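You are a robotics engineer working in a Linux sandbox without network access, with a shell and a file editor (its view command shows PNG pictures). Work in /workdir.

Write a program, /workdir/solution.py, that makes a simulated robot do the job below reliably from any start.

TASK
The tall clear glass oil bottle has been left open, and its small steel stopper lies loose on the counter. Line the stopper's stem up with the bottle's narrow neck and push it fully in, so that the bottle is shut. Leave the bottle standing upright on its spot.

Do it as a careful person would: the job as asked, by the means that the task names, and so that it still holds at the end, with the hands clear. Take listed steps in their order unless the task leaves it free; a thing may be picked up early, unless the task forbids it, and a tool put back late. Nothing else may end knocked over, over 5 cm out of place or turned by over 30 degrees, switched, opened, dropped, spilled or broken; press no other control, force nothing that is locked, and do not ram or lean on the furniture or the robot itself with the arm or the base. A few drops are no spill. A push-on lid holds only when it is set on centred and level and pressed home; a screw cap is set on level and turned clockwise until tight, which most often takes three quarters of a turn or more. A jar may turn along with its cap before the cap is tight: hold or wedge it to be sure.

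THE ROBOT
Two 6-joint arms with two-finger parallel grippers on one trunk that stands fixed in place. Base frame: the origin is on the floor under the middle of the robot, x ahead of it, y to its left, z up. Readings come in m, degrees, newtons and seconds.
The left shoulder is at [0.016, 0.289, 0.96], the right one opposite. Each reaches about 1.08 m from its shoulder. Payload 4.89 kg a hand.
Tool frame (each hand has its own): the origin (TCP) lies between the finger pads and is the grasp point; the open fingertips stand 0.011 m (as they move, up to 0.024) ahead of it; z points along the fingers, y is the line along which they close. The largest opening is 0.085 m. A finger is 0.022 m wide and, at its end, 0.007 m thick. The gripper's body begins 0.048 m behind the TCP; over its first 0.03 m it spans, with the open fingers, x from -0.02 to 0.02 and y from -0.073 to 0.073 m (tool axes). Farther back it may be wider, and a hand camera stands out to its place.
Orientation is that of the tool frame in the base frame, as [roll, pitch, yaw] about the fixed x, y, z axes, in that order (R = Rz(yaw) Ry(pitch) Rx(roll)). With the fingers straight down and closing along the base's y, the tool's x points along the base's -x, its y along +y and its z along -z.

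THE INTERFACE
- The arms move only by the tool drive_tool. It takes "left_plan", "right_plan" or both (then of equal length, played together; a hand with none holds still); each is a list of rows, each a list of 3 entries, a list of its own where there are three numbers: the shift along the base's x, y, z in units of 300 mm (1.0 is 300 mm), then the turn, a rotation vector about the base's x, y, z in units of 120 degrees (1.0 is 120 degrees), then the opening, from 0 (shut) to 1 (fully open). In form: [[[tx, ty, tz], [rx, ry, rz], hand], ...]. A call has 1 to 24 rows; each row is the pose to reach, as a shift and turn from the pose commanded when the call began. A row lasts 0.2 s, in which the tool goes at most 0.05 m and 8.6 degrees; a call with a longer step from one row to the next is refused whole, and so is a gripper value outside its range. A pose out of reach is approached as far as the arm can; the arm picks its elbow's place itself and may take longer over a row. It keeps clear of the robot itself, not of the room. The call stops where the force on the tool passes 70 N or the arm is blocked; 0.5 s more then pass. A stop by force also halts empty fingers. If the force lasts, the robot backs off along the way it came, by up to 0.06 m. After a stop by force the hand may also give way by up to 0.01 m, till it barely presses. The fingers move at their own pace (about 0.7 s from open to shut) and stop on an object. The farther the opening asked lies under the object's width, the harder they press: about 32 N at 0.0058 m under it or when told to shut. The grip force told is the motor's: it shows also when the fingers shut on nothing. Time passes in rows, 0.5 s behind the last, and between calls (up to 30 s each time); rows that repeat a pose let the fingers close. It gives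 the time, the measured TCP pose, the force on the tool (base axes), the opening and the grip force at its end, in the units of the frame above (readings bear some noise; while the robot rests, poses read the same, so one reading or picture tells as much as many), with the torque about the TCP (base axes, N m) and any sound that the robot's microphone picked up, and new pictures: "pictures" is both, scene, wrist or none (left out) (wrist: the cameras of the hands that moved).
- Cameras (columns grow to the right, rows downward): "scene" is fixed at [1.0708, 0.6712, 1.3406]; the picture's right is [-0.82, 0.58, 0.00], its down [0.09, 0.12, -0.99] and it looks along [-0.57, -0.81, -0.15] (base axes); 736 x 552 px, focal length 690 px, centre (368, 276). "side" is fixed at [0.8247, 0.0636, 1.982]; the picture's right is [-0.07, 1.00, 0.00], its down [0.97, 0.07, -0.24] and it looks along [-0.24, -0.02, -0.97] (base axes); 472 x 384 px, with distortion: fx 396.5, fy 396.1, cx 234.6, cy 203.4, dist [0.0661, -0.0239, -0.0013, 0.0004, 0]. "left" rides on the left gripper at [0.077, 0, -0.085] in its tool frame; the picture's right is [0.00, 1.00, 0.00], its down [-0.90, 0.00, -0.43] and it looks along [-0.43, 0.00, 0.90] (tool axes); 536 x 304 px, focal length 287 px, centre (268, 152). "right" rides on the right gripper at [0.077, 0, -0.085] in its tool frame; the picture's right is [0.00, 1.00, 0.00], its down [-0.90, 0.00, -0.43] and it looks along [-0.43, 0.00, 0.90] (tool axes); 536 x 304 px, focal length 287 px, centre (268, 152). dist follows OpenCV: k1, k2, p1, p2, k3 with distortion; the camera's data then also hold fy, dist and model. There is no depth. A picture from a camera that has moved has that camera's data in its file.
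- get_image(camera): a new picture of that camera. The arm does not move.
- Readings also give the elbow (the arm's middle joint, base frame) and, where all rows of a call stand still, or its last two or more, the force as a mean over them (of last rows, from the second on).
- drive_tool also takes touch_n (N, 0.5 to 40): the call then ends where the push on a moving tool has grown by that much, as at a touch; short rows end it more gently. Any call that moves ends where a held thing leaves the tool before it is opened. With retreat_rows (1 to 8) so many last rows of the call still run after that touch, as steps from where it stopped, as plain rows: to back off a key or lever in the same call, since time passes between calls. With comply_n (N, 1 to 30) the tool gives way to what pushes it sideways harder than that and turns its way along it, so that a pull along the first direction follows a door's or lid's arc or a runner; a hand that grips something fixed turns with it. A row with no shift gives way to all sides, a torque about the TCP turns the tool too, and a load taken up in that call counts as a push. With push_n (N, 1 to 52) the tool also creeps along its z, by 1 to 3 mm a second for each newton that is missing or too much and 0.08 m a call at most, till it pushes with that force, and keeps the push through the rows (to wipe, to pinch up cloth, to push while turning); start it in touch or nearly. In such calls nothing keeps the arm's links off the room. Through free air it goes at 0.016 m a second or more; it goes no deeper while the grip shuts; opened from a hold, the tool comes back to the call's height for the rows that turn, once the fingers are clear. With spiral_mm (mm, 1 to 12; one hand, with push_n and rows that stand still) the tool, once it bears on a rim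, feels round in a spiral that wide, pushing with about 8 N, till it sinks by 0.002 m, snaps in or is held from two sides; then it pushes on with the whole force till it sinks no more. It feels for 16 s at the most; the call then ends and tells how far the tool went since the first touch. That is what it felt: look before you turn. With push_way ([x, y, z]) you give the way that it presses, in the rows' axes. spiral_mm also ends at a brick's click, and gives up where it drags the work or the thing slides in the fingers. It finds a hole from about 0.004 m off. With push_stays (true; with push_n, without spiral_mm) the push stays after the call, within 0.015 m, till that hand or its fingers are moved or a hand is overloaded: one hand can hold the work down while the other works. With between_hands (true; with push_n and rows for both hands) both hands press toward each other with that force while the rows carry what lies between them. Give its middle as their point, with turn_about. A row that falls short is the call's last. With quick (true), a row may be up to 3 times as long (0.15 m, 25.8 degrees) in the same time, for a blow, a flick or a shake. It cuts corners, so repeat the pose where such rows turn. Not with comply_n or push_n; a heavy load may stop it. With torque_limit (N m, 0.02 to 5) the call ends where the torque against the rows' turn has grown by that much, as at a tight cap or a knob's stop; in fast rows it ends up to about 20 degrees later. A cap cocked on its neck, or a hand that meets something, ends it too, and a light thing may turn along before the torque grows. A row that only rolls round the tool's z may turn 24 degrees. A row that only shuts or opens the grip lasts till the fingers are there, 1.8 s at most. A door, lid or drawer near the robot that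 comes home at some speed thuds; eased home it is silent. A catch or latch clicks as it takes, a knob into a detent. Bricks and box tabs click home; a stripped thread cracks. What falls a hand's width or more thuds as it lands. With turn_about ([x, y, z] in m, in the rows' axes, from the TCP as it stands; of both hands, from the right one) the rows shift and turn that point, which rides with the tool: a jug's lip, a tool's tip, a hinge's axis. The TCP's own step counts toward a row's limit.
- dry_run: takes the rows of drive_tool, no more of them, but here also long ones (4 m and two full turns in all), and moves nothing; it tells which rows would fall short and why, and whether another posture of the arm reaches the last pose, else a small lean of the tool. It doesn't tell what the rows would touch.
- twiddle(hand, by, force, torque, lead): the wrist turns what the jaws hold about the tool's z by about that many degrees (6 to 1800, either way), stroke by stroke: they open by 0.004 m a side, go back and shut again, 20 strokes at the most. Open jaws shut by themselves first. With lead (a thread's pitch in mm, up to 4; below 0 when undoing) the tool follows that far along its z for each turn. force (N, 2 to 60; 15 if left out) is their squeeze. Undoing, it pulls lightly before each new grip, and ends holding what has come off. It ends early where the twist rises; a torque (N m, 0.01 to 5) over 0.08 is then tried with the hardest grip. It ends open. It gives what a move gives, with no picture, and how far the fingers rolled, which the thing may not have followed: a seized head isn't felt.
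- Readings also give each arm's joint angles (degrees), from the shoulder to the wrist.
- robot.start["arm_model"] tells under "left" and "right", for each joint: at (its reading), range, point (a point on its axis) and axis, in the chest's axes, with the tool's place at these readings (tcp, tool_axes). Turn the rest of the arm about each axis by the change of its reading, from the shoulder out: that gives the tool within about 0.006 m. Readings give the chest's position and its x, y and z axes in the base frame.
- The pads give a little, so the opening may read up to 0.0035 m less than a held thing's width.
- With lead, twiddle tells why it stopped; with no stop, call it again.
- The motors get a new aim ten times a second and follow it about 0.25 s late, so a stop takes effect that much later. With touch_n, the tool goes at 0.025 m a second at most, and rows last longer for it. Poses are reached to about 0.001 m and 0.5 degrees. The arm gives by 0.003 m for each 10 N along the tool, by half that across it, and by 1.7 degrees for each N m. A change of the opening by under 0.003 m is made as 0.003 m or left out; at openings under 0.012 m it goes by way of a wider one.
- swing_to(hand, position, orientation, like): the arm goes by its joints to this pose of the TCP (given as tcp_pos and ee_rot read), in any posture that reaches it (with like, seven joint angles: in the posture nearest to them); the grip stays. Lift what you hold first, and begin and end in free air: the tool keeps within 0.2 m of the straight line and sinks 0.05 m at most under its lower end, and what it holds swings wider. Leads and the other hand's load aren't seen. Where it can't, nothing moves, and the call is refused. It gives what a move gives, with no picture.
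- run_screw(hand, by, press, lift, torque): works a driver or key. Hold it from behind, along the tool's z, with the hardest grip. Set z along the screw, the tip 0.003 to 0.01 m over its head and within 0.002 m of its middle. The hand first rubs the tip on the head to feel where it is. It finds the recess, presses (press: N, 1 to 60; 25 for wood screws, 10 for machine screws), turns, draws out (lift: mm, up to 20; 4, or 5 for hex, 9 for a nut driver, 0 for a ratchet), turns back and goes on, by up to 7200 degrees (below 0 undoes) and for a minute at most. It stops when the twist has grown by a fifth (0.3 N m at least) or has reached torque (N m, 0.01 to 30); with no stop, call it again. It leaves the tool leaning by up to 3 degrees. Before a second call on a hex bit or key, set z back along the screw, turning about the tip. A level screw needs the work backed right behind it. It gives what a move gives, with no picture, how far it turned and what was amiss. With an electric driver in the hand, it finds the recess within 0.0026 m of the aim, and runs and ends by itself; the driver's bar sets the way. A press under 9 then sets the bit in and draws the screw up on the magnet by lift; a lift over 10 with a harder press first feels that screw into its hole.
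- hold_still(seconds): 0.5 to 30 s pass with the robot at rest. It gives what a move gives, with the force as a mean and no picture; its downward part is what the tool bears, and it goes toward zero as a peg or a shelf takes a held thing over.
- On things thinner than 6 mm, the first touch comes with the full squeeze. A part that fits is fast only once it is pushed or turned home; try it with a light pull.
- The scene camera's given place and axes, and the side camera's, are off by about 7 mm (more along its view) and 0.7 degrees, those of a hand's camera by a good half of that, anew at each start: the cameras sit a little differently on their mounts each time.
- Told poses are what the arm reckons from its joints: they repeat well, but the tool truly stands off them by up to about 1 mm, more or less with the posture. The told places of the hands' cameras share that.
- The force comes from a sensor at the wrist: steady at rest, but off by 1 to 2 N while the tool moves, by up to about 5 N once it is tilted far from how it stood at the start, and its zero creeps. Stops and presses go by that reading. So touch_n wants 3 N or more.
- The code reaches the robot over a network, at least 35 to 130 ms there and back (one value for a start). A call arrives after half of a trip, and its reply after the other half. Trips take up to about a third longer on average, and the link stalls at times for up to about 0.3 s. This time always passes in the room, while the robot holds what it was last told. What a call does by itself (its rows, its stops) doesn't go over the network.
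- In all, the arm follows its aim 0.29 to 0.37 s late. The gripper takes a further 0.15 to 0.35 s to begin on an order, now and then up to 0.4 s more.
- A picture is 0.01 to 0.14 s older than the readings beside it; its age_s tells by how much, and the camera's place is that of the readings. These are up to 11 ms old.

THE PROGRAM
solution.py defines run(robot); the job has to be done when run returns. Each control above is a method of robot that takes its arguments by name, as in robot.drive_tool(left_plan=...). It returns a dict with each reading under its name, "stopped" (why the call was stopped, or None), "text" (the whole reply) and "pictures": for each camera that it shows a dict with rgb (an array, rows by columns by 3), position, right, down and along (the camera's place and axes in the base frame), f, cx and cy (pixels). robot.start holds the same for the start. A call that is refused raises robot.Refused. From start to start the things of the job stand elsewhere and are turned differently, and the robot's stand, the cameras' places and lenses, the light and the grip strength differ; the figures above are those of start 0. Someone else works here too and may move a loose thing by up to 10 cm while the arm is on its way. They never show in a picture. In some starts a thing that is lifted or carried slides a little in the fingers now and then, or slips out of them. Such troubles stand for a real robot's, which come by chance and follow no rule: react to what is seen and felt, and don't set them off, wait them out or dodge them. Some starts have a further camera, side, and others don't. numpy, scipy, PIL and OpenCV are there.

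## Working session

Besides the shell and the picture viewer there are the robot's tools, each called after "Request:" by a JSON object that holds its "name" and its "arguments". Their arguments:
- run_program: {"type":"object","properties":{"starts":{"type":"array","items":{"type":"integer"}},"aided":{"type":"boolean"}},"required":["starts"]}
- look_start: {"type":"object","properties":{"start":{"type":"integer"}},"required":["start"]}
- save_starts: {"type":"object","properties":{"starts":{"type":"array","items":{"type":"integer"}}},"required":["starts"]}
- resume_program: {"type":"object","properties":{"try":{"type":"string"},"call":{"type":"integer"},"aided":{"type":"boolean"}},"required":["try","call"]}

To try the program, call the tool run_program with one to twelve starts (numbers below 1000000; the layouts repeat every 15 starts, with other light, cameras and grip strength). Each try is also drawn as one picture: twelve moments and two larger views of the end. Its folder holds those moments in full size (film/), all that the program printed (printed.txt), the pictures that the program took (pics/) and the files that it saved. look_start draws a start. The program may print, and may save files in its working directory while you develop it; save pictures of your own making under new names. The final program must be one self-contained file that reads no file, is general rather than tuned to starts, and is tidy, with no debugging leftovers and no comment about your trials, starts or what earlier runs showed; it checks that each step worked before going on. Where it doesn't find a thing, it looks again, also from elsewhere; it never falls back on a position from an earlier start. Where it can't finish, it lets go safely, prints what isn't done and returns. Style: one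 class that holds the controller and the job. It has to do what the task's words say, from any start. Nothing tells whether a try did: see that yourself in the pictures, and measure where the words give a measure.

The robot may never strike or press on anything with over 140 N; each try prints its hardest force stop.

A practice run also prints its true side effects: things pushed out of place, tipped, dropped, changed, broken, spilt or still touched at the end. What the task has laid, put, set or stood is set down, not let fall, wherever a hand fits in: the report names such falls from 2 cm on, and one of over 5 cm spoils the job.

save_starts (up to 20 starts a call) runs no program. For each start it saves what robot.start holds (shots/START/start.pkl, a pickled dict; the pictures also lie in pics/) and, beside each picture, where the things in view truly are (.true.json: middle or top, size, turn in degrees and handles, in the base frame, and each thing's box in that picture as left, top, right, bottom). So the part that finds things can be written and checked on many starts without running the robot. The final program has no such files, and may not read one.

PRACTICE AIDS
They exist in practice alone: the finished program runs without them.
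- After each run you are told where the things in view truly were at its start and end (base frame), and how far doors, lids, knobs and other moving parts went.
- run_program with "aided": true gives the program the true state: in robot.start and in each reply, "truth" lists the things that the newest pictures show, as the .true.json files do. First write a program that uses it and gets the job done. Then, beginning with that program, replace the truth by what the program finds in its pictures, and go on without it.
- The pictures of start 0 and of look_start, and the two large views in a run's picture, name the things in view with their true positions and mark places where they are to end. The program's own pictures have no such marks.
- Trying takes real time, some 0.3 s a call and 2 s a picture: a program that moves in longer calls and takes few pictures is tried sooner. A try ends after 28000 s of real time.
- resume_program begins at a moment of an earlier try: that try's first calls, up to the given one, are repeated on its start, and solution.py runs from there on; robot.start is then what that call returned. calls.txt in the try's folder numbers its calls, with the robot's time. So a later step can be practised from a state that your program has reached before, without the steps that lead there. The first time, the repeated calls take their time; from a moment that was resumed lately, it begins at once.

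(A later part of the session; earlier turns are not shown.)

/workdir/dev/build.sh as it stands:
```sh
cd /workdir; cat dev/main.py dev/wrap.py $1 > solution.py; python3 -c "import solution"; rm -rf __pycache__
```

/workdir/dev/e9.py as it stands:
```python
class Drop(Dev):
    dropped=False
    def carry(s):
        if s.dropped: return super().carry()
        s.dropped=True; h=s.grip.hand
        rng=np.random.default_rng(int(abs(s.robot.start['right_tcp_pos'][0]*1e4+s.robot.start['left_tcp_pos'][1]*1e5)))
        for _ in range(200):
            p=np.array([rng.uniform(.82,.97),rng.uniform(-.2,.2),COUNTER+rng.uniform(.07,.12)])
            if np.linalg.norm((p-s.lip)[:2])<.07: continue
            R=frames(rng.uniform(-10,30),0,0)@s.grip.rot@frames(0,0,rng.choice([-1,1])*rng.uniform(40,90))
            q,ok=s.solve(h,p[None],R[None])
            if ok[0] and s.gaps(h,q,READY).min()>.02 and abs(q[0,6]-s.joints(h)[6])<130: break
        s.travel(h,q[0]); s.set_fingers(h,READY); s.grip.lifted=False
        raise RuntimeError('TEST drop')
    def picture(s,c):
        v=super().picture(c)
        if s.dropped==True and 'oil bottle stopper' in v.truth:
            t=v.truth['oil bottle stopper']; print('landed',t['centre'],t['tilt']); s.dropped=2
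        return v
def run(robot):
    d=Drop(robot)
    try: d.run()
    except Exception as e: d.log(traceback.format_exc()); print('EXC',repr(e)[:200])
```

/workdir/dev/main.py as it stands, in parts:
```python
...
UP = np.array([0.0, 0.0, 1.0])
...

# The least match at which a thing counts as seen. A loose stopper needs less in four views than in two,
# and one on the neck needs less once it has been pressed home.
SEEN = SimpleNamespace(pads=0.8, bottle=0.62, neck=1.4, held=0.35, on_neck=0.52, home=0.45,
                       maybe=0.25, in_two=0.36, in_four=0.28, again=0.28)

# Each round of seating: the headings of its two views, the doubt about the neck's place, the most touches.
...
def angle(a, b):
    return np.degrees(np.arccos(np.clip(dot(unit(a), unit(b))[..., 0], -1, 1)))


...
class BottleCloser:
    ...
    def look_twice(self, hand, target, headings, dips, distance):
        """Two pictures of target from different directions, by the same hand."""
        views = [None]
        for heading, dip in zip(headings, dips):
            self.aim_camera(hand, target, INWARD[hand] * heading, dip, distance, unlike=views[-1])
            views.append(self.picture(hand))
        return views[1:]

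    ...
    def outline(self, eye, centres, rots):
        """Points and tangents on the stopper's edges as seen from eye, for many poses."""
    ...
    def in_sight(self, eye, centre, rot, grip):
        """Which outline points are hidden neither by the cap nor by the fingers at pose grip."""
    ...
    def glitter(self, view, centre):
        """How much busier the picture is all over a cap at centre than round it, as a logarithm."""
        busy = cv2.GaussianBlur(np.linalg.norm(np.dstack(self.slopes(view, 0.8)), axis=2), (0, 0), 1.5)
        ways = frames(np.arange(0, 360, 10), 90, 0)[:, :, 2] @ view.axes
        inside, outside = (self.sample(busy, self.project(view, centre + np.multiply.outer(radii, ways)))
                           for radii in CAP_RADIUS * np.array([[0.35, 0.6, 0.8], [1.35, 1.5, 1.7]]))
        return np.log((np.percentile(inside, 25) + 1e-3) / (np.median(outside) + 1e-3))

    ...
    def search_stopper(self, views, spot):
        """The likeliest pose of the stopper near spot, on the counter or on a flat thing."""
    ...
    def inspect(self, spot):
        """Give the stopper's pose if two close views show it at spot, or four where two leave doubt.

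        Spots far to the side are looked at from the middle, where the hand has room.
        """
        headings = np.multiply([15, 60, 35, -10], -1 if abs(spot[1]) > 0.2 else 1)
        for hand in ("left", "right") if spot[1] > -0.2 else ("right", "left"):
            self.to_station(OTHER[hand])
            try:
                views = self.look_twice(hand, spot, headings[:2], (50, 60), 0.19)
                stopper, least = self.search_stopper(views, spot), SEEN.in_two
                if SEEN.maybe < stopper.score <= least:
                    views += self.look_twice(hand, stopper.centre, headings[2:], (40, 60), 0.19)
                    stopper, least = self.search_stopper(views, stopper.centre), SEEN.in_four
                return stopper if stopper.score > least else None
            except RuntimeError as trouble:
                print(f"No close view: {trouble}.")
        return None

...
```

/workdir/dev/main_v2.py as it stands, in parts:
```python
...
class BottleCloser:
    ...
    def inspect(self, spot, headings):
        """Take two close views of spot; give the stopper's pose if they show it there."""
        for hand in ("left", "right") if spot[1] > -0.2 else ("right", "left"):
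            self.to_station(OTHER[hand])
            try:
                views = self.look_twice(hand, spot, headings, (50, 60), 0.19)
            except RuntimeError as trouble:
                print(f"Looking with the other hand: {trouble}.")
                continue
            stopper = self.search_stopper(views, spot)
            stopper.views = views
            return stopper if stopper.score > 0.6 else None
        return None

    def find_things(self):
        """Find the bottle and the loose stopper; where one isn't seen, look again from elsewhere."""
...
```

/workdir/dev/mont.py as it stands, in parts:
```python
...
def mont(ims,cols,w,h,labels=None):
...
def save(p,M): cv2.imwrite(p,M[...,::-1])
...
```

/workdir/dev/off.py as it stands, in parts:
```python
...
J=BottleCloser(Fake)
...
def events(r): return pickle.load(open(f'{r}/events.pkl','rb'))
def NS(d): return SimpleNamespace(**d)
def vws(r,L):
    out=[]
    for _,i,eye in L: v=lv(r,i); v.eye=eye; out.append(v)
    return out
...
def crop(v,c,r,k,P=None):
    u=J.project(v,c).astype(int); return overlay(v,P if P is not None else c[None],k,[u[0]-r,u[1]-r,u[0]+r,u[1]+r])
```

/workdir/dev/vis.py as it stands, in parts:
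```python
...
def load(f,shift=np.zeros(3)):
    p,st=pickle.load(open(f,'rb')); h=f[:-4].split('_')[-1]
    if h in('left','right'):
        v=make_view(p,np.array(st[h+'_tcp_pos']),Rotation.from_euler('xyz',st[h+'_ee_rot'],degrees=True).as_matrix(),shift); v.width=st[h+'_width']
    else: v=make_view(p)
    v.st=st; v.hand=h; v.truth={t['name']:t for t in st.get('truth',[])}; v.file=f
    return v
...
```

```bash
cd /workdir; grep -E '^(search_stopper|locate_again|plan_grasp|likeliest|pick|set_down)' runs/042_start112/log.txt | cut -c1-230; grep -B4 -A1 '^pick RAISED' runs/042_start112/log.txt | cut -c1-160; cat > dev/t_112.py <<'E'
from off import *
ims=[];L=[]
r='runs/042_start112'
e=[e for e in events(r) if e[0]=='search_stopper' and .3<e[2]['score']<.32][0]
V=vws(r,e[1][0]); st=NS(e[2])
for v in V:
    P=J.outline(v.eye,st.centre[None],st.rot[None])[0][0][J.in_sight(v.eye,st.centre,st.rot,None)]
    ims.append(crop(v,st.centre,75,2,P)); L.append(f'{J.glitter(v,st.centre):.2f}')
save('dev/z.png',mont(ims,4,300,300,L))
E
python3 dev/t_112.py
```

```text
likeliest_spot ((v2 v3) [0.8889 0.1829 1.182 ] ()) -> [ 0.852 -0.072  0.929]  [0.1s]
search_stopper ((v4 v5) [ 0.852 -0.072  0.929]) -> {centre=[ 0.8499 -0.0691  0.9245] rot=z[-0.033 -0.002  0.999] score=0.412}  [6.3s]
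plan_grasp ({centre=[ 0.8499 -0.0691  0.9245] rot=z[-0.033 -0.002  0.999] score=0.412}) -> {hand=left tcp=[ 0.8457 -0.0657  0.9387] rot=z[ 0.587 -0.492 -0.643] before=[ 18.  43.   0.  79. 170.  73. 165.] cost=4.092 skew=1.312 seat
locate_again (left {centre=[ 0.8499 -0.0691  0.9245] rot=z[-0.033 -0.002  0.999] score=0.412}) -> {centre=[ 0.8479 -0.0703  0.9262] rot=z[-0.103  0.09   0.991] score=0.5075}  [0.2s]
pick ({centre=[ 0.8499 -0.0691  0.9245] rot=z[-0.033 -0.002  0.999] score=0.412} {hand=left tcp=[ 0.8457 -0.0657  0.9387] rot=z[ 0.587 -0.492 -0.643] before=[ 18.  43.   0.  79. 170.  73. 165.] cost=4.092 skew=1.312 seatable=True}
likeliest_spot ((v7 v8) [0.8697 0.0568 1.0532] ()) -> [0.976 0.2   0.929]  [0.1s]
likeliest_spot ((v10 v11) [0.8698 0.0569 1.0532] ([0.976 0.2   0.929])) -> [1.    0.252 0.929]  [0.1s]
search_stopper ((v12 v13) [1.    0.252 0.929]) -> {centre=[0.9824 0.2559 0.953 ] rot=z[ 0.997 -0.029 -0.069] score=0.2603}  [8.1s]
search_stopper ((v12 v13 v14 v15) [0.9824 0.2559 0.953 ]) -> {centre=[0.9846 0.2866 0.9343] rot=z[-0.097 -0.859 -0.502] score=0.1739}  [15.4s]
likeliest_spot ((v16 v17) [0.87  0.    0.934] ([0.976 0.2   0.929] [1.    0.252 0.929])) -> [0.976 0.14  0.929]  [0.1s]
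search_stopper ((v18 v19) [0.976 0.14  0.929]) -> {centre=[0.9727 0.1365 0.9514] rot=z[ 0.112 -0.739 -0.664] score=0.2351}  [7.1s]
likeliest_spot ((v20 v21) [ 0.87  -0.3    0.934] ([0.976 0.2   0.929] [1.    0.252 0.929] [0.976 0.14  0.929])) -> [ 0.684 -0.172  0.929]  [0.1s]
search_stopper ((v22 v23) [ 0.684 -0.172  0.929]) -> {centre=[ 0.6603 -0.153   0.9705] rot=z[ 0.285 -0.436 -0.853] score=0.2118}  [7.3s]
likeliest_spot ((v24 v25) [0.87  0.3   0.934] ([0.976 0.2   0.929] [1.    0.252 0.929] [0.976 0.14  0.929] [ 0.684 -0.172  0.929])) -> [0.984 0.392 0.929]  [0.1s]
search_stopper ((v26 v27) [0.984 0.392 0.929]) -> {centre=[1.0161 0.4207 0.9611] rot=z[ 0.739  0.136 -0.66 ] score=0.2939}  [6.4s]
search_stopper ((v26 v27 v28 v29) [1.0161 0.4207 0.9611]) -> {centre=[1.0483 0.4295 0.938 ] rot=z[ 0.93  -0.071 -0.361] score=0.3069}  [14.6s]
plan_grasp ({centre=[1.0483 0.4295 0.938 ] rot=z[ 0.93  -0.071 -0.361] score=0.3069}) -> {hand=left tcp=[1.049  0.4295 0.9476] rot=z[ 0.421 -0.037 -0.906] before=[-10.  61.   0.  26. 111.  84. -14.] cost=68.46 skew=0.5653 seatable
locate_again (left {centre=[1.0483 0.4295 0.938 ] rot=z[ 0.93  -0.071 -0.361] score=0.3069}) -> {centre=[1.0523 0.4304 0.9316] rot=z[ 0.931 -0.038 -0.363] score=0.3068}  [0.2s]
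pick RAISED the fingers don't hold the stopper by its cap
set_down () -> None  [1.3s]
likeliest_spot ((v32 v33) [0.8698 0.0568 1.0532] ()) -> [ 0.788 -0.016  0.929]  [0.1s]
search_stopper ((v34 v35) [ 0.788 -0.016  0.929]) -> {centre=[ 0.7934 -0.0156  0.9305] rot=z[-0.347 -0.865 -0.363] score=0.2816}  [7.1s]
search_stopper ((v34 v35 v36 v37) [ 0.7934 -0.0156  0.9305]) -> {centre=[ 0.7935 -0.0161  0.9294] rot=z[-0.272 -0.855 -0.442] score=0.2405}  [14.1s]
likeliest_spot ((v38 v39) [0.8698 0.057  1.0532] ([ 0.788 -0.016  0.929])) -> [ 0.728 -0.116  0.929]  [0.1s]
search_stopper ((v40 v41) [ 0.728 -0.116  0.929]) -> {centre=[ 0.7137 -0.0914  0.9646] rot=z[ 0.219 -0.582 -0.783] score=0.171}  [7.8s]
likeliest_spot ((v42 v43) [0.87  0.    0.934] ([ 0.788 -0.016  0.929] [ 0.728 -0.116  0.929])) -> [ 0.768 -0.052  0.929]  [0.1s]
search_stopper ((v44 v45) [ 0.768 -0.052  0.929]) -> {centre=[ 0.7924 -0.0172  0.9333] rot=z[-0.367 -0.834 -0.412] score=0.2332}  [7.8s]
likeliest_spot ((v46 v47) [ 0.87  -0.3    0.934] ([ 0.788 -0.016  0.929] [ 0.728 -0.116  0.929] [ 0.768 -0.052  0.929])) -> [ 0.984 -0.152  0.929]  [0.1s]
search_stopper ((v48 v49) [ 0.984 -0.152  0.929]) -> {centre=[ 1.0131 -0.1265  0.9581] rot=z[ 0.783 -0.419 -0.46 ] score=0.1508}  [8.4s]
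likeliest_spot ((v50 v51) [0.87  0.3   0.934] ([ 0.788 -0.016  0.929] [ 0.728 -0.116  0.929] [ 0.768 -0.052  0.929] [ 0.984 -0.152  0.929])) -> [0.984 0.392 0.929]  [0.1s]
search_stopper ((v52 v53) [0.984 0.392 0.929]) -> {centre=[0.9879 0.3899 0.9354] rot=z[-0.868 -0.165 -0.468] score=0.07371}  [8.3s]
likeliest_spot ((v54 v55) [0.8695 0.0568 1.0532] ([ 0.788 -0.016  0.929] [ 0.728 -0.116  0.929] [ 0.768 -0.052  0.929] [ 0.984 -0.152  0.929] [0.984 0.392 0.929])) -> [ 0.736 -0.076  0.946]  [0.1s]
search_stopper ((v56 v57) [ 0.736 -0.076  0.946]) -> {centre=[ 0.7201 -0.0813  0.9689] rot=z[ 0.117 -0.678 -0.725] score=0.2075}  [7.9s]
locate_again (left {centre=[1.0483 0.4295 0.938 ] rot=z[ 0.93  -0.071 -0.361] score=0.3069}) -> {centre=[1.0523 0.4304 0.9316] rot=z[ 0.931 -0.038 -0.363] score
 drive left 14 {'touch_n': 5} 288.5 [1.0528, 0.4298, 0.9423] [179.7, 24.9, 175.0] F [0.6, -0.2, 1.0] w 0.0551  
 drive left 1  290.2 [1.0529, 0.43, 0.9426] [179.6, 24.9, 175.0] F [1.1, 0.7, 3.2] w 0.0155  
 drive left 3  291.6 [1.0522, 0.4301, 0.9709] [179.7, 24.7, 175.0] F [1.1, 0.1, -0.1] w 0.0155  
pick RAISED the fingers don't hold the stopper by its cap
 drive right 1  292.5 [0.6537, -0.21, 1.302] [180.0, 24.9, -142.1] F [0.3, -1.6, -0.2] w 0.0851  
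```

View /workdir/dev/z.png

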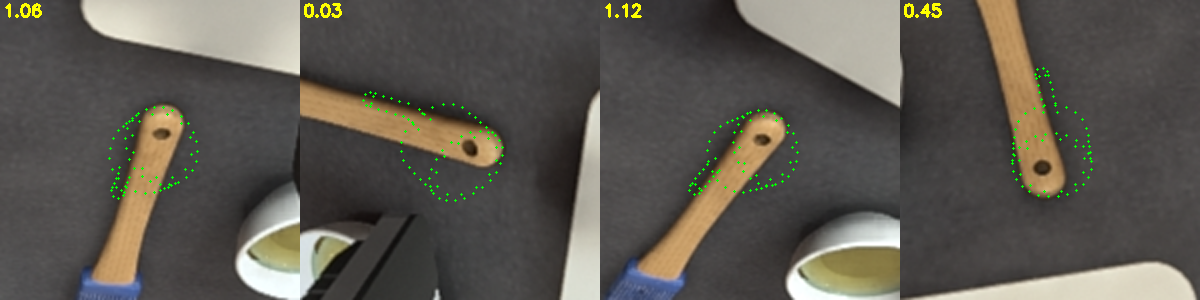

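```bash
cd /workdir; python3 - <<'E'
import glob,re,pickle,numpy as np
A=[]
for r in sorted(glob.glob('runs/02[1-9]_*')+glob.glob('runs/0[34]*_*')):
    try: L=open(r+'/log.txt').read().split('\n')
    except Exception: continue
    for i,l in enumerate(L):
        if l.startswith('locate_again'):
            f=re.findall(r'score=([-\d.]+)\}',L[i-1] if 'RAISED' in l else l)
            A.append((float(f[-1]),r[5:],'RAISED' if 'RAISED' in l else ''))
A.sort(); print(len(A)); print(A[:22])
rows=pickle.load(open('dev/conf.pkl','rb'))
up=[];gap=[]
for r,i,F in rows:
    c=F[:,0]-.5*F[:,1]+.15*F[:,2]; k=c.argmax(); true=(0<=F[k,3]<.035) or (F[k,3]<0 and c[k]>.33); u=F[:,4]<10
    if not true and u.any(): up.append(c[u].max())
    if true and not u[k] and u.any(): gap.append((round(c[k]-c[u].max(),2),r,i))
print('false upright',np.sort(up).round(2)); print('lying true minus best upright',sorted(gap)[:6])
ly=sorted((round((F[:,0]-.5*F[:,1]+.15*F[:,2]).max(),2),r) for r,i,F in rows if F[(F[:,0]-.5*F[:,1]+.15*F[:,2]).argmax(),4]>10 and 0<=F[(F[:,0]-.5*F[:,1]+.15*F[:,2]).argmax(),3]<.035)
print('true lying',ly[:14])
E
```

```text
180
[(0.09243, '026_start37', 'RAISED'), (0.1262, '026_start40', 'RAISED'), (0.1271, '026_start38', 'RAISED'), (0.1304, '026_start39', 'RAISED'), (0.1435, '026_start41', 'RAISED'), (0.3068, '042_start112', ''), (0.3985, '027_start44', ''), (0.4085, '023_start26', ''), (0.4239, '023_start28', ''), (0.429, '042_start115', ''), (0.4356, '027_start48', ''), (0.4363, '023_start18', ''), (0.438, '023_start18', ''), (0.4446, '042_start98', ''), (0.4477, '035_start72', ''), (0.4547, '030_start59', ''), (0.4548, '023_start8', ''), (0.4574, '042_start99', ''), (0.4577, '027_start44', ''), (0.462, '030_start53', ''), (0.465, '025_start34', ''), (0.4707, '027_start49',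 '')]
false upright [0.08 0.11 0.15 0.16 0.18 0.21 0.21 0.22]
lying true minus best upright [(np.float64(0.02), '023_start19', 9), (np.float64(0.04), '022_start108', 27), (np.float64(0.07), '022_start108', 20), (np.float64(0.07), '023_start8', 9), (np.float64(0.08), '030_start57', 17), (np.float64(0.1), '027_start52', 14)]
true lying [(np.float64(0.31), '025_start33'), (np.float64(0.4), '030_start57'), (np.float64(0.41), '025_start29'), (np.float64(0.42), '025_start29'), (np.float64(0.42), '025_start29'), (np.float64(0.42), '025_start29'), (np.float64(0.42), '030_start57'), (np.float64(0.42), '030_start57'), (np.float64(0.43), '025_start29'), (np.float64(0.43), '025_start29'), (np.float64(0.43), '025_start29'), (np.float64(0.43), '025_start29'), (np.float64(0.43), '025_start29'), (np.float64(0.44), '025_start29')]
```

```bash
cd /workdir; python3 - <<'E'
s=open('dev/main.py').read()
def rep(a,b):
    global s
    assert s.count(a)==1,(s.count(a),a)
    s=s.replace(a,b)
rep('''# The least match at which a thing counts as seen. A loose stopper needs less in four views than in two,
# and one on the neck needs less once it has been pressed home.
SEEN = SimpleNamespace(pads=0.8, bottle=0.62, neck=1.4, held=0.35, on_neck=0.52, home=0.45,
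                       maybe=0.25, in_two=0.36, in_four=0.28, again=0.28)
''','''# The least match at which a thing counts as seen. A standing stopper mirrors the counter, so its edges
# are faint; one on the neck needs less once it has been pressed home.
SEEN = SimpleNamespace(pads=0.8, bottle=0.62, neck=1.4, held=0.35, on_neck=0.52, home=0.45,
                       maybe=0.25, standing=0.28, lying=0.36, again=0.35)
''')
rep('''                stopper, least = self.search_stopper(views, spot), SEEN.in_two
                if SEEN.maybe < stopper.score <= least:
                    views += self.look_twice(hand, stopper.centre, headings[2:], (40, 60), 0.19)
                    stopper, least = self.search_stopper(views, stopper.centre), SEEN.in_four
''','''                stopper = self.search_stopper(views, spot)
                if SEEN.maybe < stopper.score <= SEEN.lying:
                    views += self.look_twice(hand, stopper.centre, headings[2:], (40, 60), 0.19)
                    stopper = self.search_stopper(views, stopper.centre)
                least = SEEN.standing if angle(stopper.rot[:, 2], UP) < 10 else SEEN.lying
''')
open('dev/main.py','w').write(s)
E
cat dev/t_meas.py; for r in 042_start99 042_start114; do grep -v '^pic' runs/$r/log.txt | awk '/^carry/{c++} c>=1' | grep -E "^(fit_neck|fit_stopper|feel|line_up)|touch_n': (4|6)\}" | cut -c1-200 | sed -E 's/stopped in row.*/STOP/; s/\(\(v[0-9]+ v[0-9]+\).*0.003 6 30\)//' | awk '/STOP/{n++; if(n>2) next} !/STOP/{n=0} {print}'; done
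```

```text
from off import *
ims=[];L=[]
for r in sys.argv[1:]:
    ev=events(r); last=[]
    for name,a,res in ev:
        if name=='fit_stopper': last.append((a,res))
        if name=='fit_neck': lip=res[0]
        if name=='measure':
            a,res=max(last[-4:],key=lambda x:x[1]['score']); st=NS(res)
            for v in vws(r,a[0]):
                P=J.outline(v.eye,st.centre[None],st.rot[None])[0][0][J.in_sight(v.eye,st.centre,st.rot,a[6])]
                ims.append(crop(v,st.centre,55,3,np.vstack([P,neckpts(v,lip)]))); L.append(f'{r[-2:]}/{v.id} {st.score:.2f}')
            print(r,v.id,[round(x[1]['score'],2) for x in last[-4:]],(st.centre+st.rot[:,2]*.0213)*1e3,v.truth['oil bottle stopper']['centre'],angle(st.rot[:,2],UP).round(),v.truth['oil bottle stopper']['tilt'])
save('dev/z.png',mont(ims,6,330,330,L))
fit_neck ((v23 v24) [0.9511 0.0514 1.182 ]) -> ([0.9536 0.0491 1.1819] 2.412)  [0.2s]
fit_stopper  -> {centre=[0.951  0.0502 1.2152] rot=z[-0.046 -0.002  0.999] score=0.542}  [0.3s]
fit_stopper  -> {centre=[0.9509 0.0502 1.2151] rot=z[-0.045 -0.006  0.999] score=0.5368}  [0.3s]
fit_stopper  -> {centre=[0.9509 0.0502 1.2151] rot=z[-0.041 -0.003  0.999] score=0.539}  [0.3s]
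fit_stopper  -> {centre=[0.9511 0.0501 1.2152] rot=z[-0.044 -0.005  0.999] score=0.5358}  [0.3s]
line_up ((65 5)) -> None  [2.0s]
 drive right 4 {'touch_n': 4} 211.5 [0.9379, 0.0376, 1.2078] [179.9, 55.7, -140.0] F [-1.2, 1.5, 0.8] w 0.0299  
 drive right 6 {'touch_n': 4} 214.1 [0.9374, 0.0375, 1.202] [179.9, 55.7, -140.0] F [-1.1, 1.9, 0.9] w 0.0299 STOP
 drive right 6 {'touch_n': 4} 216.6 [0.9396, 0.038, 1.2021] [-180.0, 56.0, -140.0] F [-0.7, 1.9, 1.3] w 0.0299 STOP
feel_for_neck (0.0011 8) -> False  [0.1s]
fit_neck ((v25 v26) [0.9536 0.0491 1.1819]) -> ([0.9529 0.0491 1.1822] 2.437)  [0.2s]
fit_stopper  -> {centre=[0.9512 0.0492 1.2164] rot=z[-0.045 -0.01   0.999] score=0.5804}  [0.3s]
fit_stopper  -> {centre=[0.9514 0.0491 1.2164] rot=z[-0.051 -0.012  0.999] score=0.5772}  [0.3s]
fit_stopper  -> {centre=[0.9514 0.0492 1.2165] rot=z[-0.05  -0.013  0.999] score=0.5673}  [0.3s]
fit_stopper  -> {centre=[0.9514 0.0491 1.2164] rot=z[-0.049 -0.012  0.999] score=0.5739}  [0.3s]
line_up ((0 50)) -> None  [2.4s]
 drive right 4 {'touch_n': 4} 245.6 [0.9393, 0.0366, 1.2094] [179.9, 55.7, -140.1] F [-0.6, 1.6, -0.1] w 0.0297  
 drive right 6 {'touch_n': 4} 248.2 [0.9389, 0.0365, 1.202] [179.9, 55.7, -140.1] F [-0.8, 2.1, 1.6] w 0.0297 STOP
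 drive right 6 {'touch_n': 4} 250.9 [0.9395, 0.0357, 1.2018] [179.9, 56.0, -140.1] F [-0.6, 1.7, 1.4] w 0.0297 STOP
feel_for_neck (0.0016 14) -> False  [0.3s]
fit_neck ((v27 v28) [0.9529 0.0491 1.1822]) -> ([0.9527 0.0498 1.1831] 2.556)  [0.2s]
fit_stopper  -> {centre=[0.9555 0.0469 1.2197] rot=z[-0.001  0.009  1.   ] score=0.517}  [0.3s]
fit_stopper  -> {centre=[0.9554 0.047  1.2196] rot=z[-0.004  0.007  1.   ] score=0.5242}  [0.3s]
fit_stopper  -> {centre=[0.9555 0.0467 1.2199] rot=z[-0.024  0.007  1.   ] score=0.4857}  [0.3s]
fit_stopper  -> {centre=[0.9555 0.0469 1.2197] rot=z[-0.001  0.009  1.   ] score=0.5258}  [0.2s]
line_up ((60 15)) -> None  [2.2s]
 drive right 5 {'touch_n': 4} 294.3 [0.9394, 0.0396, 1.2093] [179.7, 55.9, -140.2] F [-0.7, 1.5, 0.7] w 0.0297  
 drive right 6 {'touch_n': 4} 297.1 [0.9382, 0.0401, 1.2017] [179.7, 56.1, -140.2] F [-0.3, 1.4, 1.7] w 0.0297 STOP
 drive right 6 {'touch_n': 4} 299.7 [0.9392, 0.0386, 1.2018] [179.6, 55.6, -140.2] F [-0.9, 1.0, 1.4] w 0.0297 STOP
 drive right 6 {'touch_n': 4} 352.5 [0.9364, 0.0396, 1.196] [179.5, 55.7, -140.4] F [-0.6, 2.2, 0.8] w 0.0297  
feel_for_neck (0.0022 22) -> True  [0.3s]
fit_neck ((v15 v16) [0.9472 0.0534 1.182 ]) -> ([0.9498 0.0535 1.1829] 2.634)  [0.3s]
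fit_stopper  -> {centre=[0.9444 0.0496 1.2193] rot=z[0.101 0.089 0.991] score=0.5192}  [0.3s]
fit_stopper  -> {centre=[0.9424 0.0536 1.2179] rot=z[0.099 0.1   0.99 ] score=0.4977}  [0.3s]
fit_stopper  -> {centre=[0.9444 0.0496 1.2193] rot=z[0.098 0.091 0.991] score=0.5288}  [0.3s]
fit_stopper  -> {centre=[0.9442 0.0499 1.2193] rot=z[0.1   0.093 0.991] score=0.5223}  [0.3s]
 drive right 2 {'touch_n': 6} 165.5 [0.9449, 0.0498, 1.2209] [179.9, 67.0, -135.1] F [0.6, -1.5, 0.8] w 0.0292  
fit_neck ((v17 v18) [0.9498 0.0535 1.1829]) -> ([0.9493 0.0536 1.1839] 2.754)  [0.2s]
fit_stopper  -> {centre=[0.9511 0.0549 1.2179] rot=z[-0.015 -0.013  1.   ] score=0.5156}  [0.3s]
fit_stopper  -> {centre=[0.9503 0.0556 1.2185] rot=z[-0.005 -0.009  1.   ] score=0.5247}  [0.3s]
fit_stopper  -> {centre=[0.9522 0.054  1.2184] rot=z[-0.031 -0.033  0.999] score=0.5244}  [0.3s]
fit_stopper  -> {centre=[0.9515 0.0554 1.2181] rot=z[-0.028 -0.027  0.999] score=0.5245}  [0.3s]
line_up ((65 5)) -> None  [4.3s]
 drive right 4 {'touch_n': 4} 178.2 [0.9442, 0.0479, 1.2029] [179.9, 67.0, -135.1] F [0.4, -1.5, 1.1] w 0.0292  
 drive right 6 {'touch_n': 4} 180.5 [0.9437, 0.048, 1.2002] [180.0, 67.0, -134.9] F [1.2, -1.7, 3.1] w 0.0292 STOP
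feel_for_neck (0.0011 8) -> False  [0.1s]
fit_neck ((v19 v20) [0.9493 0.0536 1.1839]) -> ([0.9512 0.0509 1.1839] 2.737)  [0.2s]
fit_stopper  -> {centre=[0.9492 0.0555 1.2217] rot=z[-0.037 -0.021  0.999] score=0.5703}  [0.2s]
fit_stopper  -> {centre=[0.9491 0.0556 1.2216] rot=z[-0.043 -0.018  0.999] score=0.5696}  [0.2s]
fit_stopper  -> {centre=[0.948  0.0555 1.2214] rot=z[-0.02  -0.005  1.   ] score=0.5659}  [0.2s]
fit_stopper  -> {centre=[0.9487 0.0559 1.221 ] rot=z[-0.046 -0.019  0.999] score=0.5511}  [0.2s]
line_up ((0 50)) -> None  [2.6s]
 drive right 5 {'touch_n': 4} 195.7 [0.945, 0.0426, 1.2038] [-179.8, 67.1, -134.8] F [0.9, -1.6, 0.9] w 0.0292  
 drive right 6 {'touch_n': 4} 198.2 [0.9446, 0.0425, 1.1974] [-179.9, 67.1, -134.8] F [1.2, -1.5, 2.0] w 0.0292 STOP
 drive right 6 {'touch_n': 4} 200.8 [0.9462, 0.0421, 1.1976] [-179.9, 67.1, -134.9] F [0.8, -1.0, 2.1] w 0.0292 STOP
 drive right 6 {'touch_n': 4} 229.2 [0.9449, 0.0446, 1.19] [-179.8, 67.1, -134.8] F [0.5, -1.6, 1.2] w 0.0292  
feel_for_neck (0.0016 14) -> True  [0.2s]
```

```bash
cd /workdir; python3 dev/t_meas.py runs/042_start99 runs/042_start114 runs/037_start93; for r in 042_start99 042_start114; do grep '^pic' runs/$r/log.txt | tail -8 | cut -c1-220; done
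```

```text
pic 23 left [0.8618 0.2466 1.1507] [ 0.4133 -0.8879  0.2021] [([0.952, 0.051, 1.048], -59.0, 0), ([0.951, 0.052, 1.237], 58.0, 4)]
pic 24 left [0.7384 0.0691 1.1473] [ 0.9754 -0.0791  0.2055] [([0.952, 0.051, 1.048], -59.0, 0), ([0.951, 0.052, 1.238], 58.0, 4)]
pic 25 left [0.739  0.0496 1.1477] [ 0.9785 -0.0046  0.2062] [([0.952, 0.051, 1.048], -59.0, 0), ([0.953, 0.049, 1.239], 58.0, 3)]
pic 26 left [0.8173 0.2144 1.1488] [ 0.6246 -0.7515  0.2125] [([0.952, 0.051, 1.048], -59.0, 0), ([0.953, 0.05, 1.239], 58.0, 3)]
pic 27 left [0.8692 0.197  1.1268] [ 0.4613 -0.8048  0.3735] [([0.952, 0.051, 1.048], -59.0, 0), ([0.957, 0.05, 1.242], 58.0, 3)]
pic 28 left [0.746  0.1054 1.1504] [ 0.944  -0.2555  0.2085] [([0.952, 0.051, 1.048], -59.0, 0), ([0.956, 0.05, 1.242], 58.0, 3)]
pic 29 left [0.7743 0.0658 1.1553] [ 0.9741 -0.0842  0.2098] [([0.952, 0.051, 1.048], -58.0, 0), ([0.952, 0.051, 1.197], 59.0, 0)]
pic 30 left [0.8265 0.1774 1.1581] [ 0.6918 -0.6919  0.2063] [([0.952, 0.051, 1.048], -58.0, 0), ([0.952, 0.051, 1.197], 59.0, 0)]
pic 15 left [0.8611 0.2432 1.1427] [ 0.4107 -0.8888  0.203 ] [([0.952, 0.051, 1.048], -59.0, 0), ([0.948, 0.054, 1.238], -53.0, 7)]
pic 16 left [0.7385 0.0659 1.149 ] [ 0.9744 -0.0826  0.2091] [([0.952, 0.051, 1.048], -59.0, 0), ([0.948, 0.054, 1.239], -53.0, 7)]
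pic 17 left [0.746  0.1014 1.1512] [ 0.9462 -0.2525  0.2028] [([0.952, 0.051, 1.048], -59.0, 0), ([0.952, 0.056, 1.237], -53.0, 1)]
pic 18 left [0.8633 0.2433 1.1433] [ 0.4122 -0.8876  0.206 ] [([0.952, 0.051, 1.048], -59.0, 0), ([0.951, 0.056, 1.237], -53.0, 1)]
pic 19 left [0.6884 0.0558 1.1334] [ 0.9779 -0.0014  0.2091] [([0.952, 0.051, 1.048], -59.0, 0), ([0.95, 0.053, 1.241], -53.0, 1)]
pic 20 left [0.8174 0.2139 1.1444] [ 0.6305 -0.7482  0.2064] [([0.952, 0.051, 1.048], -59.0, 0), ([0.95, 0.053, 1.241], -53.0, 1)]
pic 21 left [0.7815 0.0896 1.1586] [ 0.9449 -0.2525  0.2086] [([0.952, 0.051, 1.048], -59.0, 0), ([0.952, 0.051, 1.197], -54.0, 0)]
pic 22 left [0.8261 0.1712 1.1543] [ 0.6913 -0.6924  0.2065] [([0.952, 0.051, 1.048], -59.0, 0), ([0.952, 0.051, 1.197], -54.0, 0)]Traceback (most recent call last):
  File "/workdir/dev/t_meas.py", line 11, in <module>
    P=J.outline(v.eye,st.centre[None],st.rot[None])[0][0][J.in_sight(v.eye,st.centre,st.rot,a[6])]
                                                                                            ~^^^
IndexError: list index out of range
```

View /workdir/dev/z.png

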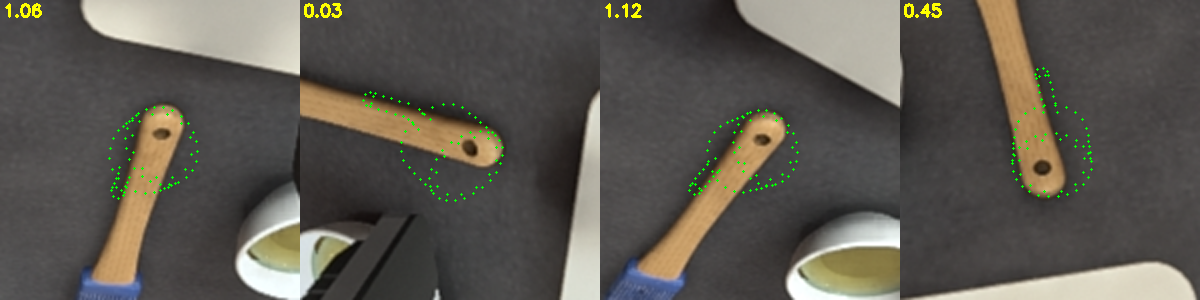

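```bash
cd /workdir; sed -i 's/st.rot,a\[6\])/st.rot,v.poses[OTHER[v.camera]])/' dev/t_meas.py; sed -i 's/crop(v,st.centre,55,3/crop(v,st.centre-.012*UP,55,3/' dev/t_meas.py; python3 dev/t_meas.py runs/042_start99 runs/042_start114
```

```text
runs/042_start99 24 [np.float64(0.54), np.float64(0.54), np.float64(0.54), np.float64(0.54)] [ 950.     50.14 1236.43] [0.951, 0.052, 1.238] 3.0 4
runs/042_start99 26 [np.float64(0.58), np.float64(0.58), np.float64(0.57), np.float64(0.57)] [ 950.2    49.01 1237.63] [0.953, 0.05, 1.239] 3.0 3
runs/042_start99 28 [np.float64(0.52), np.float64(0.52), np.float64(0.49), np.float64(0.53)] [ 955.46   47.12 1240.97] [0.956, 0.05, 1.242] 1.0 3
runs/042_start114 16 [np.float64(0.52), np.float64(0.5), np.float64(0.53), np.float64(0.52)] [ 946.44   51.57 1240.45] [0.948, 0.054, 1.239] 8.0 7
runs/042_start114 18 [np.float64(0.52), np.float64(0.52), np.float64(0.52), np.float64(0.52)] [ 950.16   55.38 1239.77] [0.951, 0.056, 1.237] 1.0 1
runs/042_start114 20 [np.float64(0.57), np.float64(0.57), np.float64(0.57), np.float64(0.55)] [ 948.43   55.08 1243.02] [0.95, 0.053, 1.241] 2.0 1
```

View /workdir/dev/z.png

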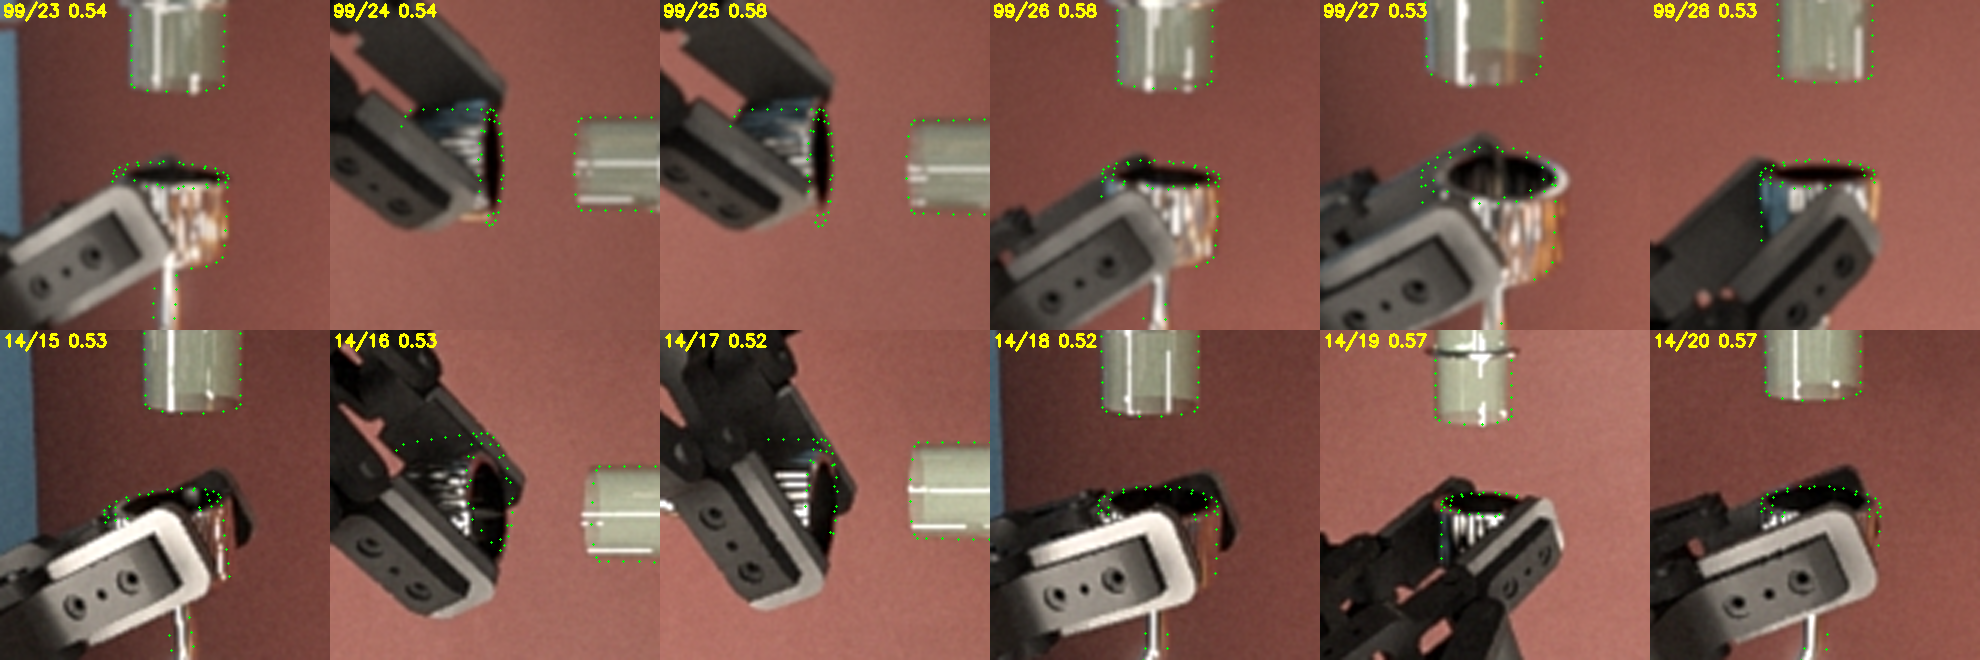

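```bash
cd /workdir; cp dev/main.py dev/main_v9.py; sh dev/build.sh dev/e9.py
```

```text
(no output)
```

Request:
{"name": "run_program", "arguments": {"starts": [112,117,118,119,120,121,122,123], "aided": true}}

```text
start 112: the program ran to its end; ended at 416 s after 167 calls; force stops 0; side effects: none; picture: runs/043_start112/film.png
truly, at the start (base frame, m): glass oil bottle middle [0.892, 0.182, 1.048], turned -16.0 degrees
truly, at the end (base frame, m): glass oil bottle middle [0.892, 0.182, 1.048], turned -15.0 degrees; oil bottle stopper middle [0.892, 0.182, 1.197], turned 83.0 degrees
truly, parts that move: cutlery drawer slides from 0 (shut) to 420 (open) mm: 0 at the start, 0 to 0 on the way, 0 at the end; kitchen scale tare button slides from 0 (shut) to 2 (open) mm: -0 at the start, -0 to -0 on the way, -0 at the end; linen drawer slides from 0 (shut) to 420 (open) mm: 0 at the start, 0 to 0 on the way, 0 at the end
Trying again: stopped in row 12 (left hand): the held thing left the tool; the commanded pose is now the measured one.
landed [0.96, 0.002, 0.922] 116
Trying again: the hand met something on its way to the stopper.
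Trying again: the hand met something on its way to the stopper.
Trying again: stopped in row 13 (left hand): the held thing left the tool; the commanded pose is now the measured one.
The bottle is shut.

start 117: the program ran to its end; ended at 477 s after 202 calls; force stops 0; side effects: none; picture: runs/043_start117/film.png
truly, at the start (base frame, m): glass oil bottle middle [0.905, 0.188, 1.048], turned 83.0 degrees
truly, at the end (base frame, m): glass oil bottle middle [0.905, 0.188, 1.048], turned 83.0 degrees; oil bottle stopper middle [0.905, 0.188, 1.197], turned -108.0 degrees
truly, parts that move: cutlery drawer slides from 0 (shut) to 420 (open) mm: 0 at the start, 0 to 0 on the way, 0 at the end; kitchen scale tare button slides from 0 (shut) to 2 (open) mm: -0 at the start, -0 to -0 on the way, -0 at the end; pantry drawer slides from 0 (shut) to 420 (open) mm: 0 at the start, 0 to 0 on the way, 0 at the end
Trying again: TEST drop.
landed [0.947, -0.161, 0.924] 109
Trying again: the hand met something on its way to the stopper.
Trying again: the hand met something on its way to the stopper.
Trying again: the hand met something on its way to the stopper.
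Trying again: the stopper doesn't find the neck.
The bottle is shut.

start 118: the program ran to its end; ended at 198 s after 93 calls; force stops 0; side effects: none; picture: runs/043_start118/film.png
truly, at the start (base frame, m): glass oil bottle middle [0.938, 0.022, 1.048], turned 90.0 degrees
truly, at the end (base frame, m): glass oil bottle middle [0.938, 0.022, 1.048], turned 90.0 degrees; oil bottle stopper middle [0.938, 0.022, 1.197], turned -134.0 degrees
truly, parts that move: cutlery drawer slides from 0 (shut) to 420 (open) mm: 0 at the start, 0 to 0 on the way, 0 at the end; kitchen scale tare button slides from 0 (shut) to 2 (open) mm: -0 at the start, -0 to -0 on the way, -0 at the end
Trying again: TEST drop.
landed [0.802, -0.032, 0.922] 116
The bottle is shut.

start 119: the program ran to its end; ended at 303 s after 125 calls; force stops 0; side effects: none; picture: runs/043_start119/film.png
truly, at the start (base frame, m): glass oil bottle middle [0.891, 0.068, 1.048], turned 17.0 degrees
truly, at the end (base frame, m): glass oil bottle middle [0.891, 0.068, 1.048], turned 17.0 degrees; oil bottle stopper middle [0.891, 0.068, 1.197], turned -125.0 degrees
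truly, parts that move: cutlery drawer slides from 0 (shut) to 420 (open) mm: 0 at the start, 0 to 0 on the way, 0 at the end; kitchen scale tare button slides from 0 (shut) to 2 (open) mm: -0 at the start, -0 to -0 on the way, -0 at the end; dial turns from 0 (shut) to 355 (open) degrees: 0 at the start, 0 to 0 on the way, 0 at the end; mixing drawer slides from 0 (shut) to 420 (open) mm: 0 at the start, 0 to 0 on the way, 0 at the end
Trying again: TEST drop.
landed [0.952, 0.249, 0.922] 116
Trying again: the hand met something on its way to the stopper.
Trying again: the hand met something on its way to the stopper.
Trying again: the hand met something on its way to the stopper.
The bottle is shut.

start 120: the program ran to its end; ended at 400 s after 157 calls; force stops 0; side effects: none; picture: runs/043_start120/film.png
truly, at the start (base frame, m): glass oil bottle middle [0.887, 0.124, 1.048], turned 52.0 degrees
truly, at the end (base frame, m): glass oil bottle middle [0.887, 0.124, 1.048], turned 52.0 degrees; oil bottle stopper middle [0.887, 0.124, 1.197], turned 55.0 degrees
truly, parts that move: cutlery drawer slides from 0 (shut) to 420 (open) mm: 0 at the start, 0 to 0 on the way, 0 at the end; kitchen scale tare button slides from 0 (shut) to 2 (open) mm: -0 at the start, -0 to -0 on the way, -0 at the end; dial turns from 0 (shut) to 355 (open) degrees: 0 at the start, 0 to 0 on the way, 0 at the end
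Trying again: TEST drop.
landed [0.975, 0.169, 0.935] 77
Trying again: the stopper is no longer where it lay.
Trying again: the stopper is no longer where it lay.
Trying again: the stopper is no longer where it lay.
Trying again: the stopper is no longer where it lay.
Trying again: the fingers don't hold the stopper by its cap.
The bottle is shut.

start 121: the program ran to its end; ended at 261 s after 109 calls; force stops 0; side effects: none; picture: runs/043_start121/film.png
truly, at the start (base frame, m): glass oil bottle middle [0.95, 0.02, 1.048], turned -42.0 degrees
truly, at the end (base frame, m): glass oil bottle middle [0.95, 0.02, 1.048], turned -42.0 degrees; oil bottle stopper middle [0.95, 0.02, 1.197], turned -56.0 degrees
truly, parts that move: cutlery drawer slides from 0 (shut) to 420 (open) mm: 0 at the start, 0 to 0 on the way, 0 at the end; kitchen scale tare button slides from 0 (shut) to 2 (open) mm: -0 at the start, -0 to -0 on the way, -0 at the end; linen drawer slides from 0 (shut) to 420 (open) mm: 0 at the start, 0 to 0 on the way, 0 at the end
Trying again: TEST drop.
landed [1.0, -0.062, 0.922] 116
No close view: the left camera can't get a view.
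Trying again: the fingers don't hold the stopper by its cap.
The bottle is shut.

start 122: the program ran to its end; ended at 159 s after 68 calls; force stops 0; side effects: none; picture: runs/043_start122/film.png
truly, at the start (base frame, m): glass oil bottle middle [0.877, 0.16, 1.048], turned 86.0 degrees
truly, at the end (base frame, m): glass oil bottle middle [0.877, 0.16, 1.048], turned 86.0 degrees; oil bottle stopper middle [0.877, 0.16, 1.197], turned 155.0 degrees
truly, parts that move: cutlery drawer slides from 0 (shut) to 420 (open) mm: 0 at the start, 0 to 0 on the way, 0 at the end; kitchen scale tare button slides from 0 (shut) to 2 (open) mm: -0 at the start, -0 to -0 on the way, -0 at the end; linen drawer slides from 0 (shut) to 420 (open) mm: 0 at the start, 0 to 0 on the way, 0 at the end; pantry drawer slides from 0 (shut) to 420 (open) mm: 0 at the start, 0 to 0 on the way, 0 at the end
Trying again: TEST drop.
landed [0.943, -0.159, 0.946] 0
The bottle is shut.

start 123: the program ran to its end; ended at 641 s after 199 calls; force stops 0; side effects: none; picture: runs/043_start123/film.png
truly, at the start (base frame, m): glass oil bottle middle [0.915, 0.135, 1.048], turned 110.0 degrees
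truly, at the end (base frame, m): glass oil bottle middle [0.915, 0.135, 1.048], turned 110.0 degrees
truly, parts that move: cutlery drawer slides from 0 (shut) to 420 (open) mm: 0 at the start, 0 to 0 on the way, 0 at the end; kitchen scale tare button slides from 0 (shut) to 2 (open) mm: -0 at the start, -0 to -0 on the way, -0 at the end; dial turns from 0 (shut) to 355 (open) degrees: 0 at the start, 0 to 0 on the way, 0 at the end
Trying again: stopped in row 3 (left hand): the held thing left the tool; the commanded pose is now the measured one.
landed [1.017, 0.109, 0.934] 81
Trying again: neither hand gets past the bottle to the stopper.
Trying again: neither hand gets past the bottle to the stopper.
Trying again: neither hand gets past the bottle to the stopper.
Trying again: neither hand gets past the bottle to the stopper.
Trying again: neither hand gets past the bottle to the stopper.
Trying again: neither hand gets past the bottle to the stopper.
Trying again: neither hand gets past the bottle to the stopper.
Trying again: neither hand gets past the bottle to the stopper.
Trying again: neither hand gets past the bottle to the stopper.
Trying again: neither hand gets past the bottle to the stopper.
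Trying again: neither hand gets past the bottle to the stopper.
Trying again: neither hand gets past the bottle to the stopper.
Trying again: neither hand gets past the bottle to the stopper.
Not done: the stopper isn't seen to be home on the neck.
```

```bash
cd /workdir; cp dev/main.py solution.py; python3 dev/st.py 'runs/043_*'
```

```text
043_start112 S0.38 a0.49 SLIP S0.57 a0.46 x:pick S0.57 a0.54 x:pick S0.56 a0.47 down S0.35 S0.37 a0.53 SLIP SLIP x:carry S0.41 a0.55 n2.3 h0.67 P4 N0.67/17.7
043_start117 S0.37 a0.52 S0.57 a0.57 x:pick S0.58 a0.58 x:pick S0.57 a0.54 x:pick S0.57 a0.56 n2.5 h0.50 P9! n2.4 h0.46 P0! n2.5 h0.48 P1! down S0.56 a0.40 n2.1 h0.57 n2.1 h0.59 P1 N0.78/17.8
043_start118 S0.44 a0.58 S0.69 a0.64 n2.1 h0.61 P8! n2.6 h0.59 P2 N0.66/16.3
043_start119 S0.46 a0.56 S0.60 a0.68 x:pick S0.59 a0.56 x:pick S0.62 a0.64 x:pick S0.63 a0.54 n2.2 h0.61 P1 N0.68/15.3
043_start120 S0.48 a0.53 S0.49 x:locate_again x:pick S0.52 x:locate_again x:pick S0.50 x:locate_again x:pick S0.51 x:locate_again x:pick S0.50 a0.37 x:pick down S0.64 a0.56 n2.2 h0.62 P1 N0.71/16.0
043_start121 S0.44 a0.49 S0.62 a0.59 x:pick down S0.61 a0.59 n2.5 h0.51 n2.5 h0.57 P3 N0.76/15.1
043_start122 S0.49 a0.50 S0.48 a0.46 n2.5 h0.67 P1 N0.72/16.9
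043_start123 S0.55 a0.49 SLIP S0.44 x:plan_nudge nudge x:nudge S0.46 x:plan_nudge nudge x:nudge S0.47 x:plan_nudge nudge x:nudge S0.48 x:plan_nudge nudge x:nudge S0.46 x:plan_nudge nudge x:nudge S0.28 S0.40 x:plan_nudge nudge x:nudge S0.46 x:plan_nudge nudge x:nudge S0.45 x:plan_nudge nudge x:nudge S0.48 x:plan_nudge nudge x:nudge S0.45 x:plan_nudge nudge x:nudge S0.47 x:plan_nudge nudge x:nudge S0.47 x:plan_nudge nudge x:nudge S0.46 x:plan_nudge nudge x:nudge
```

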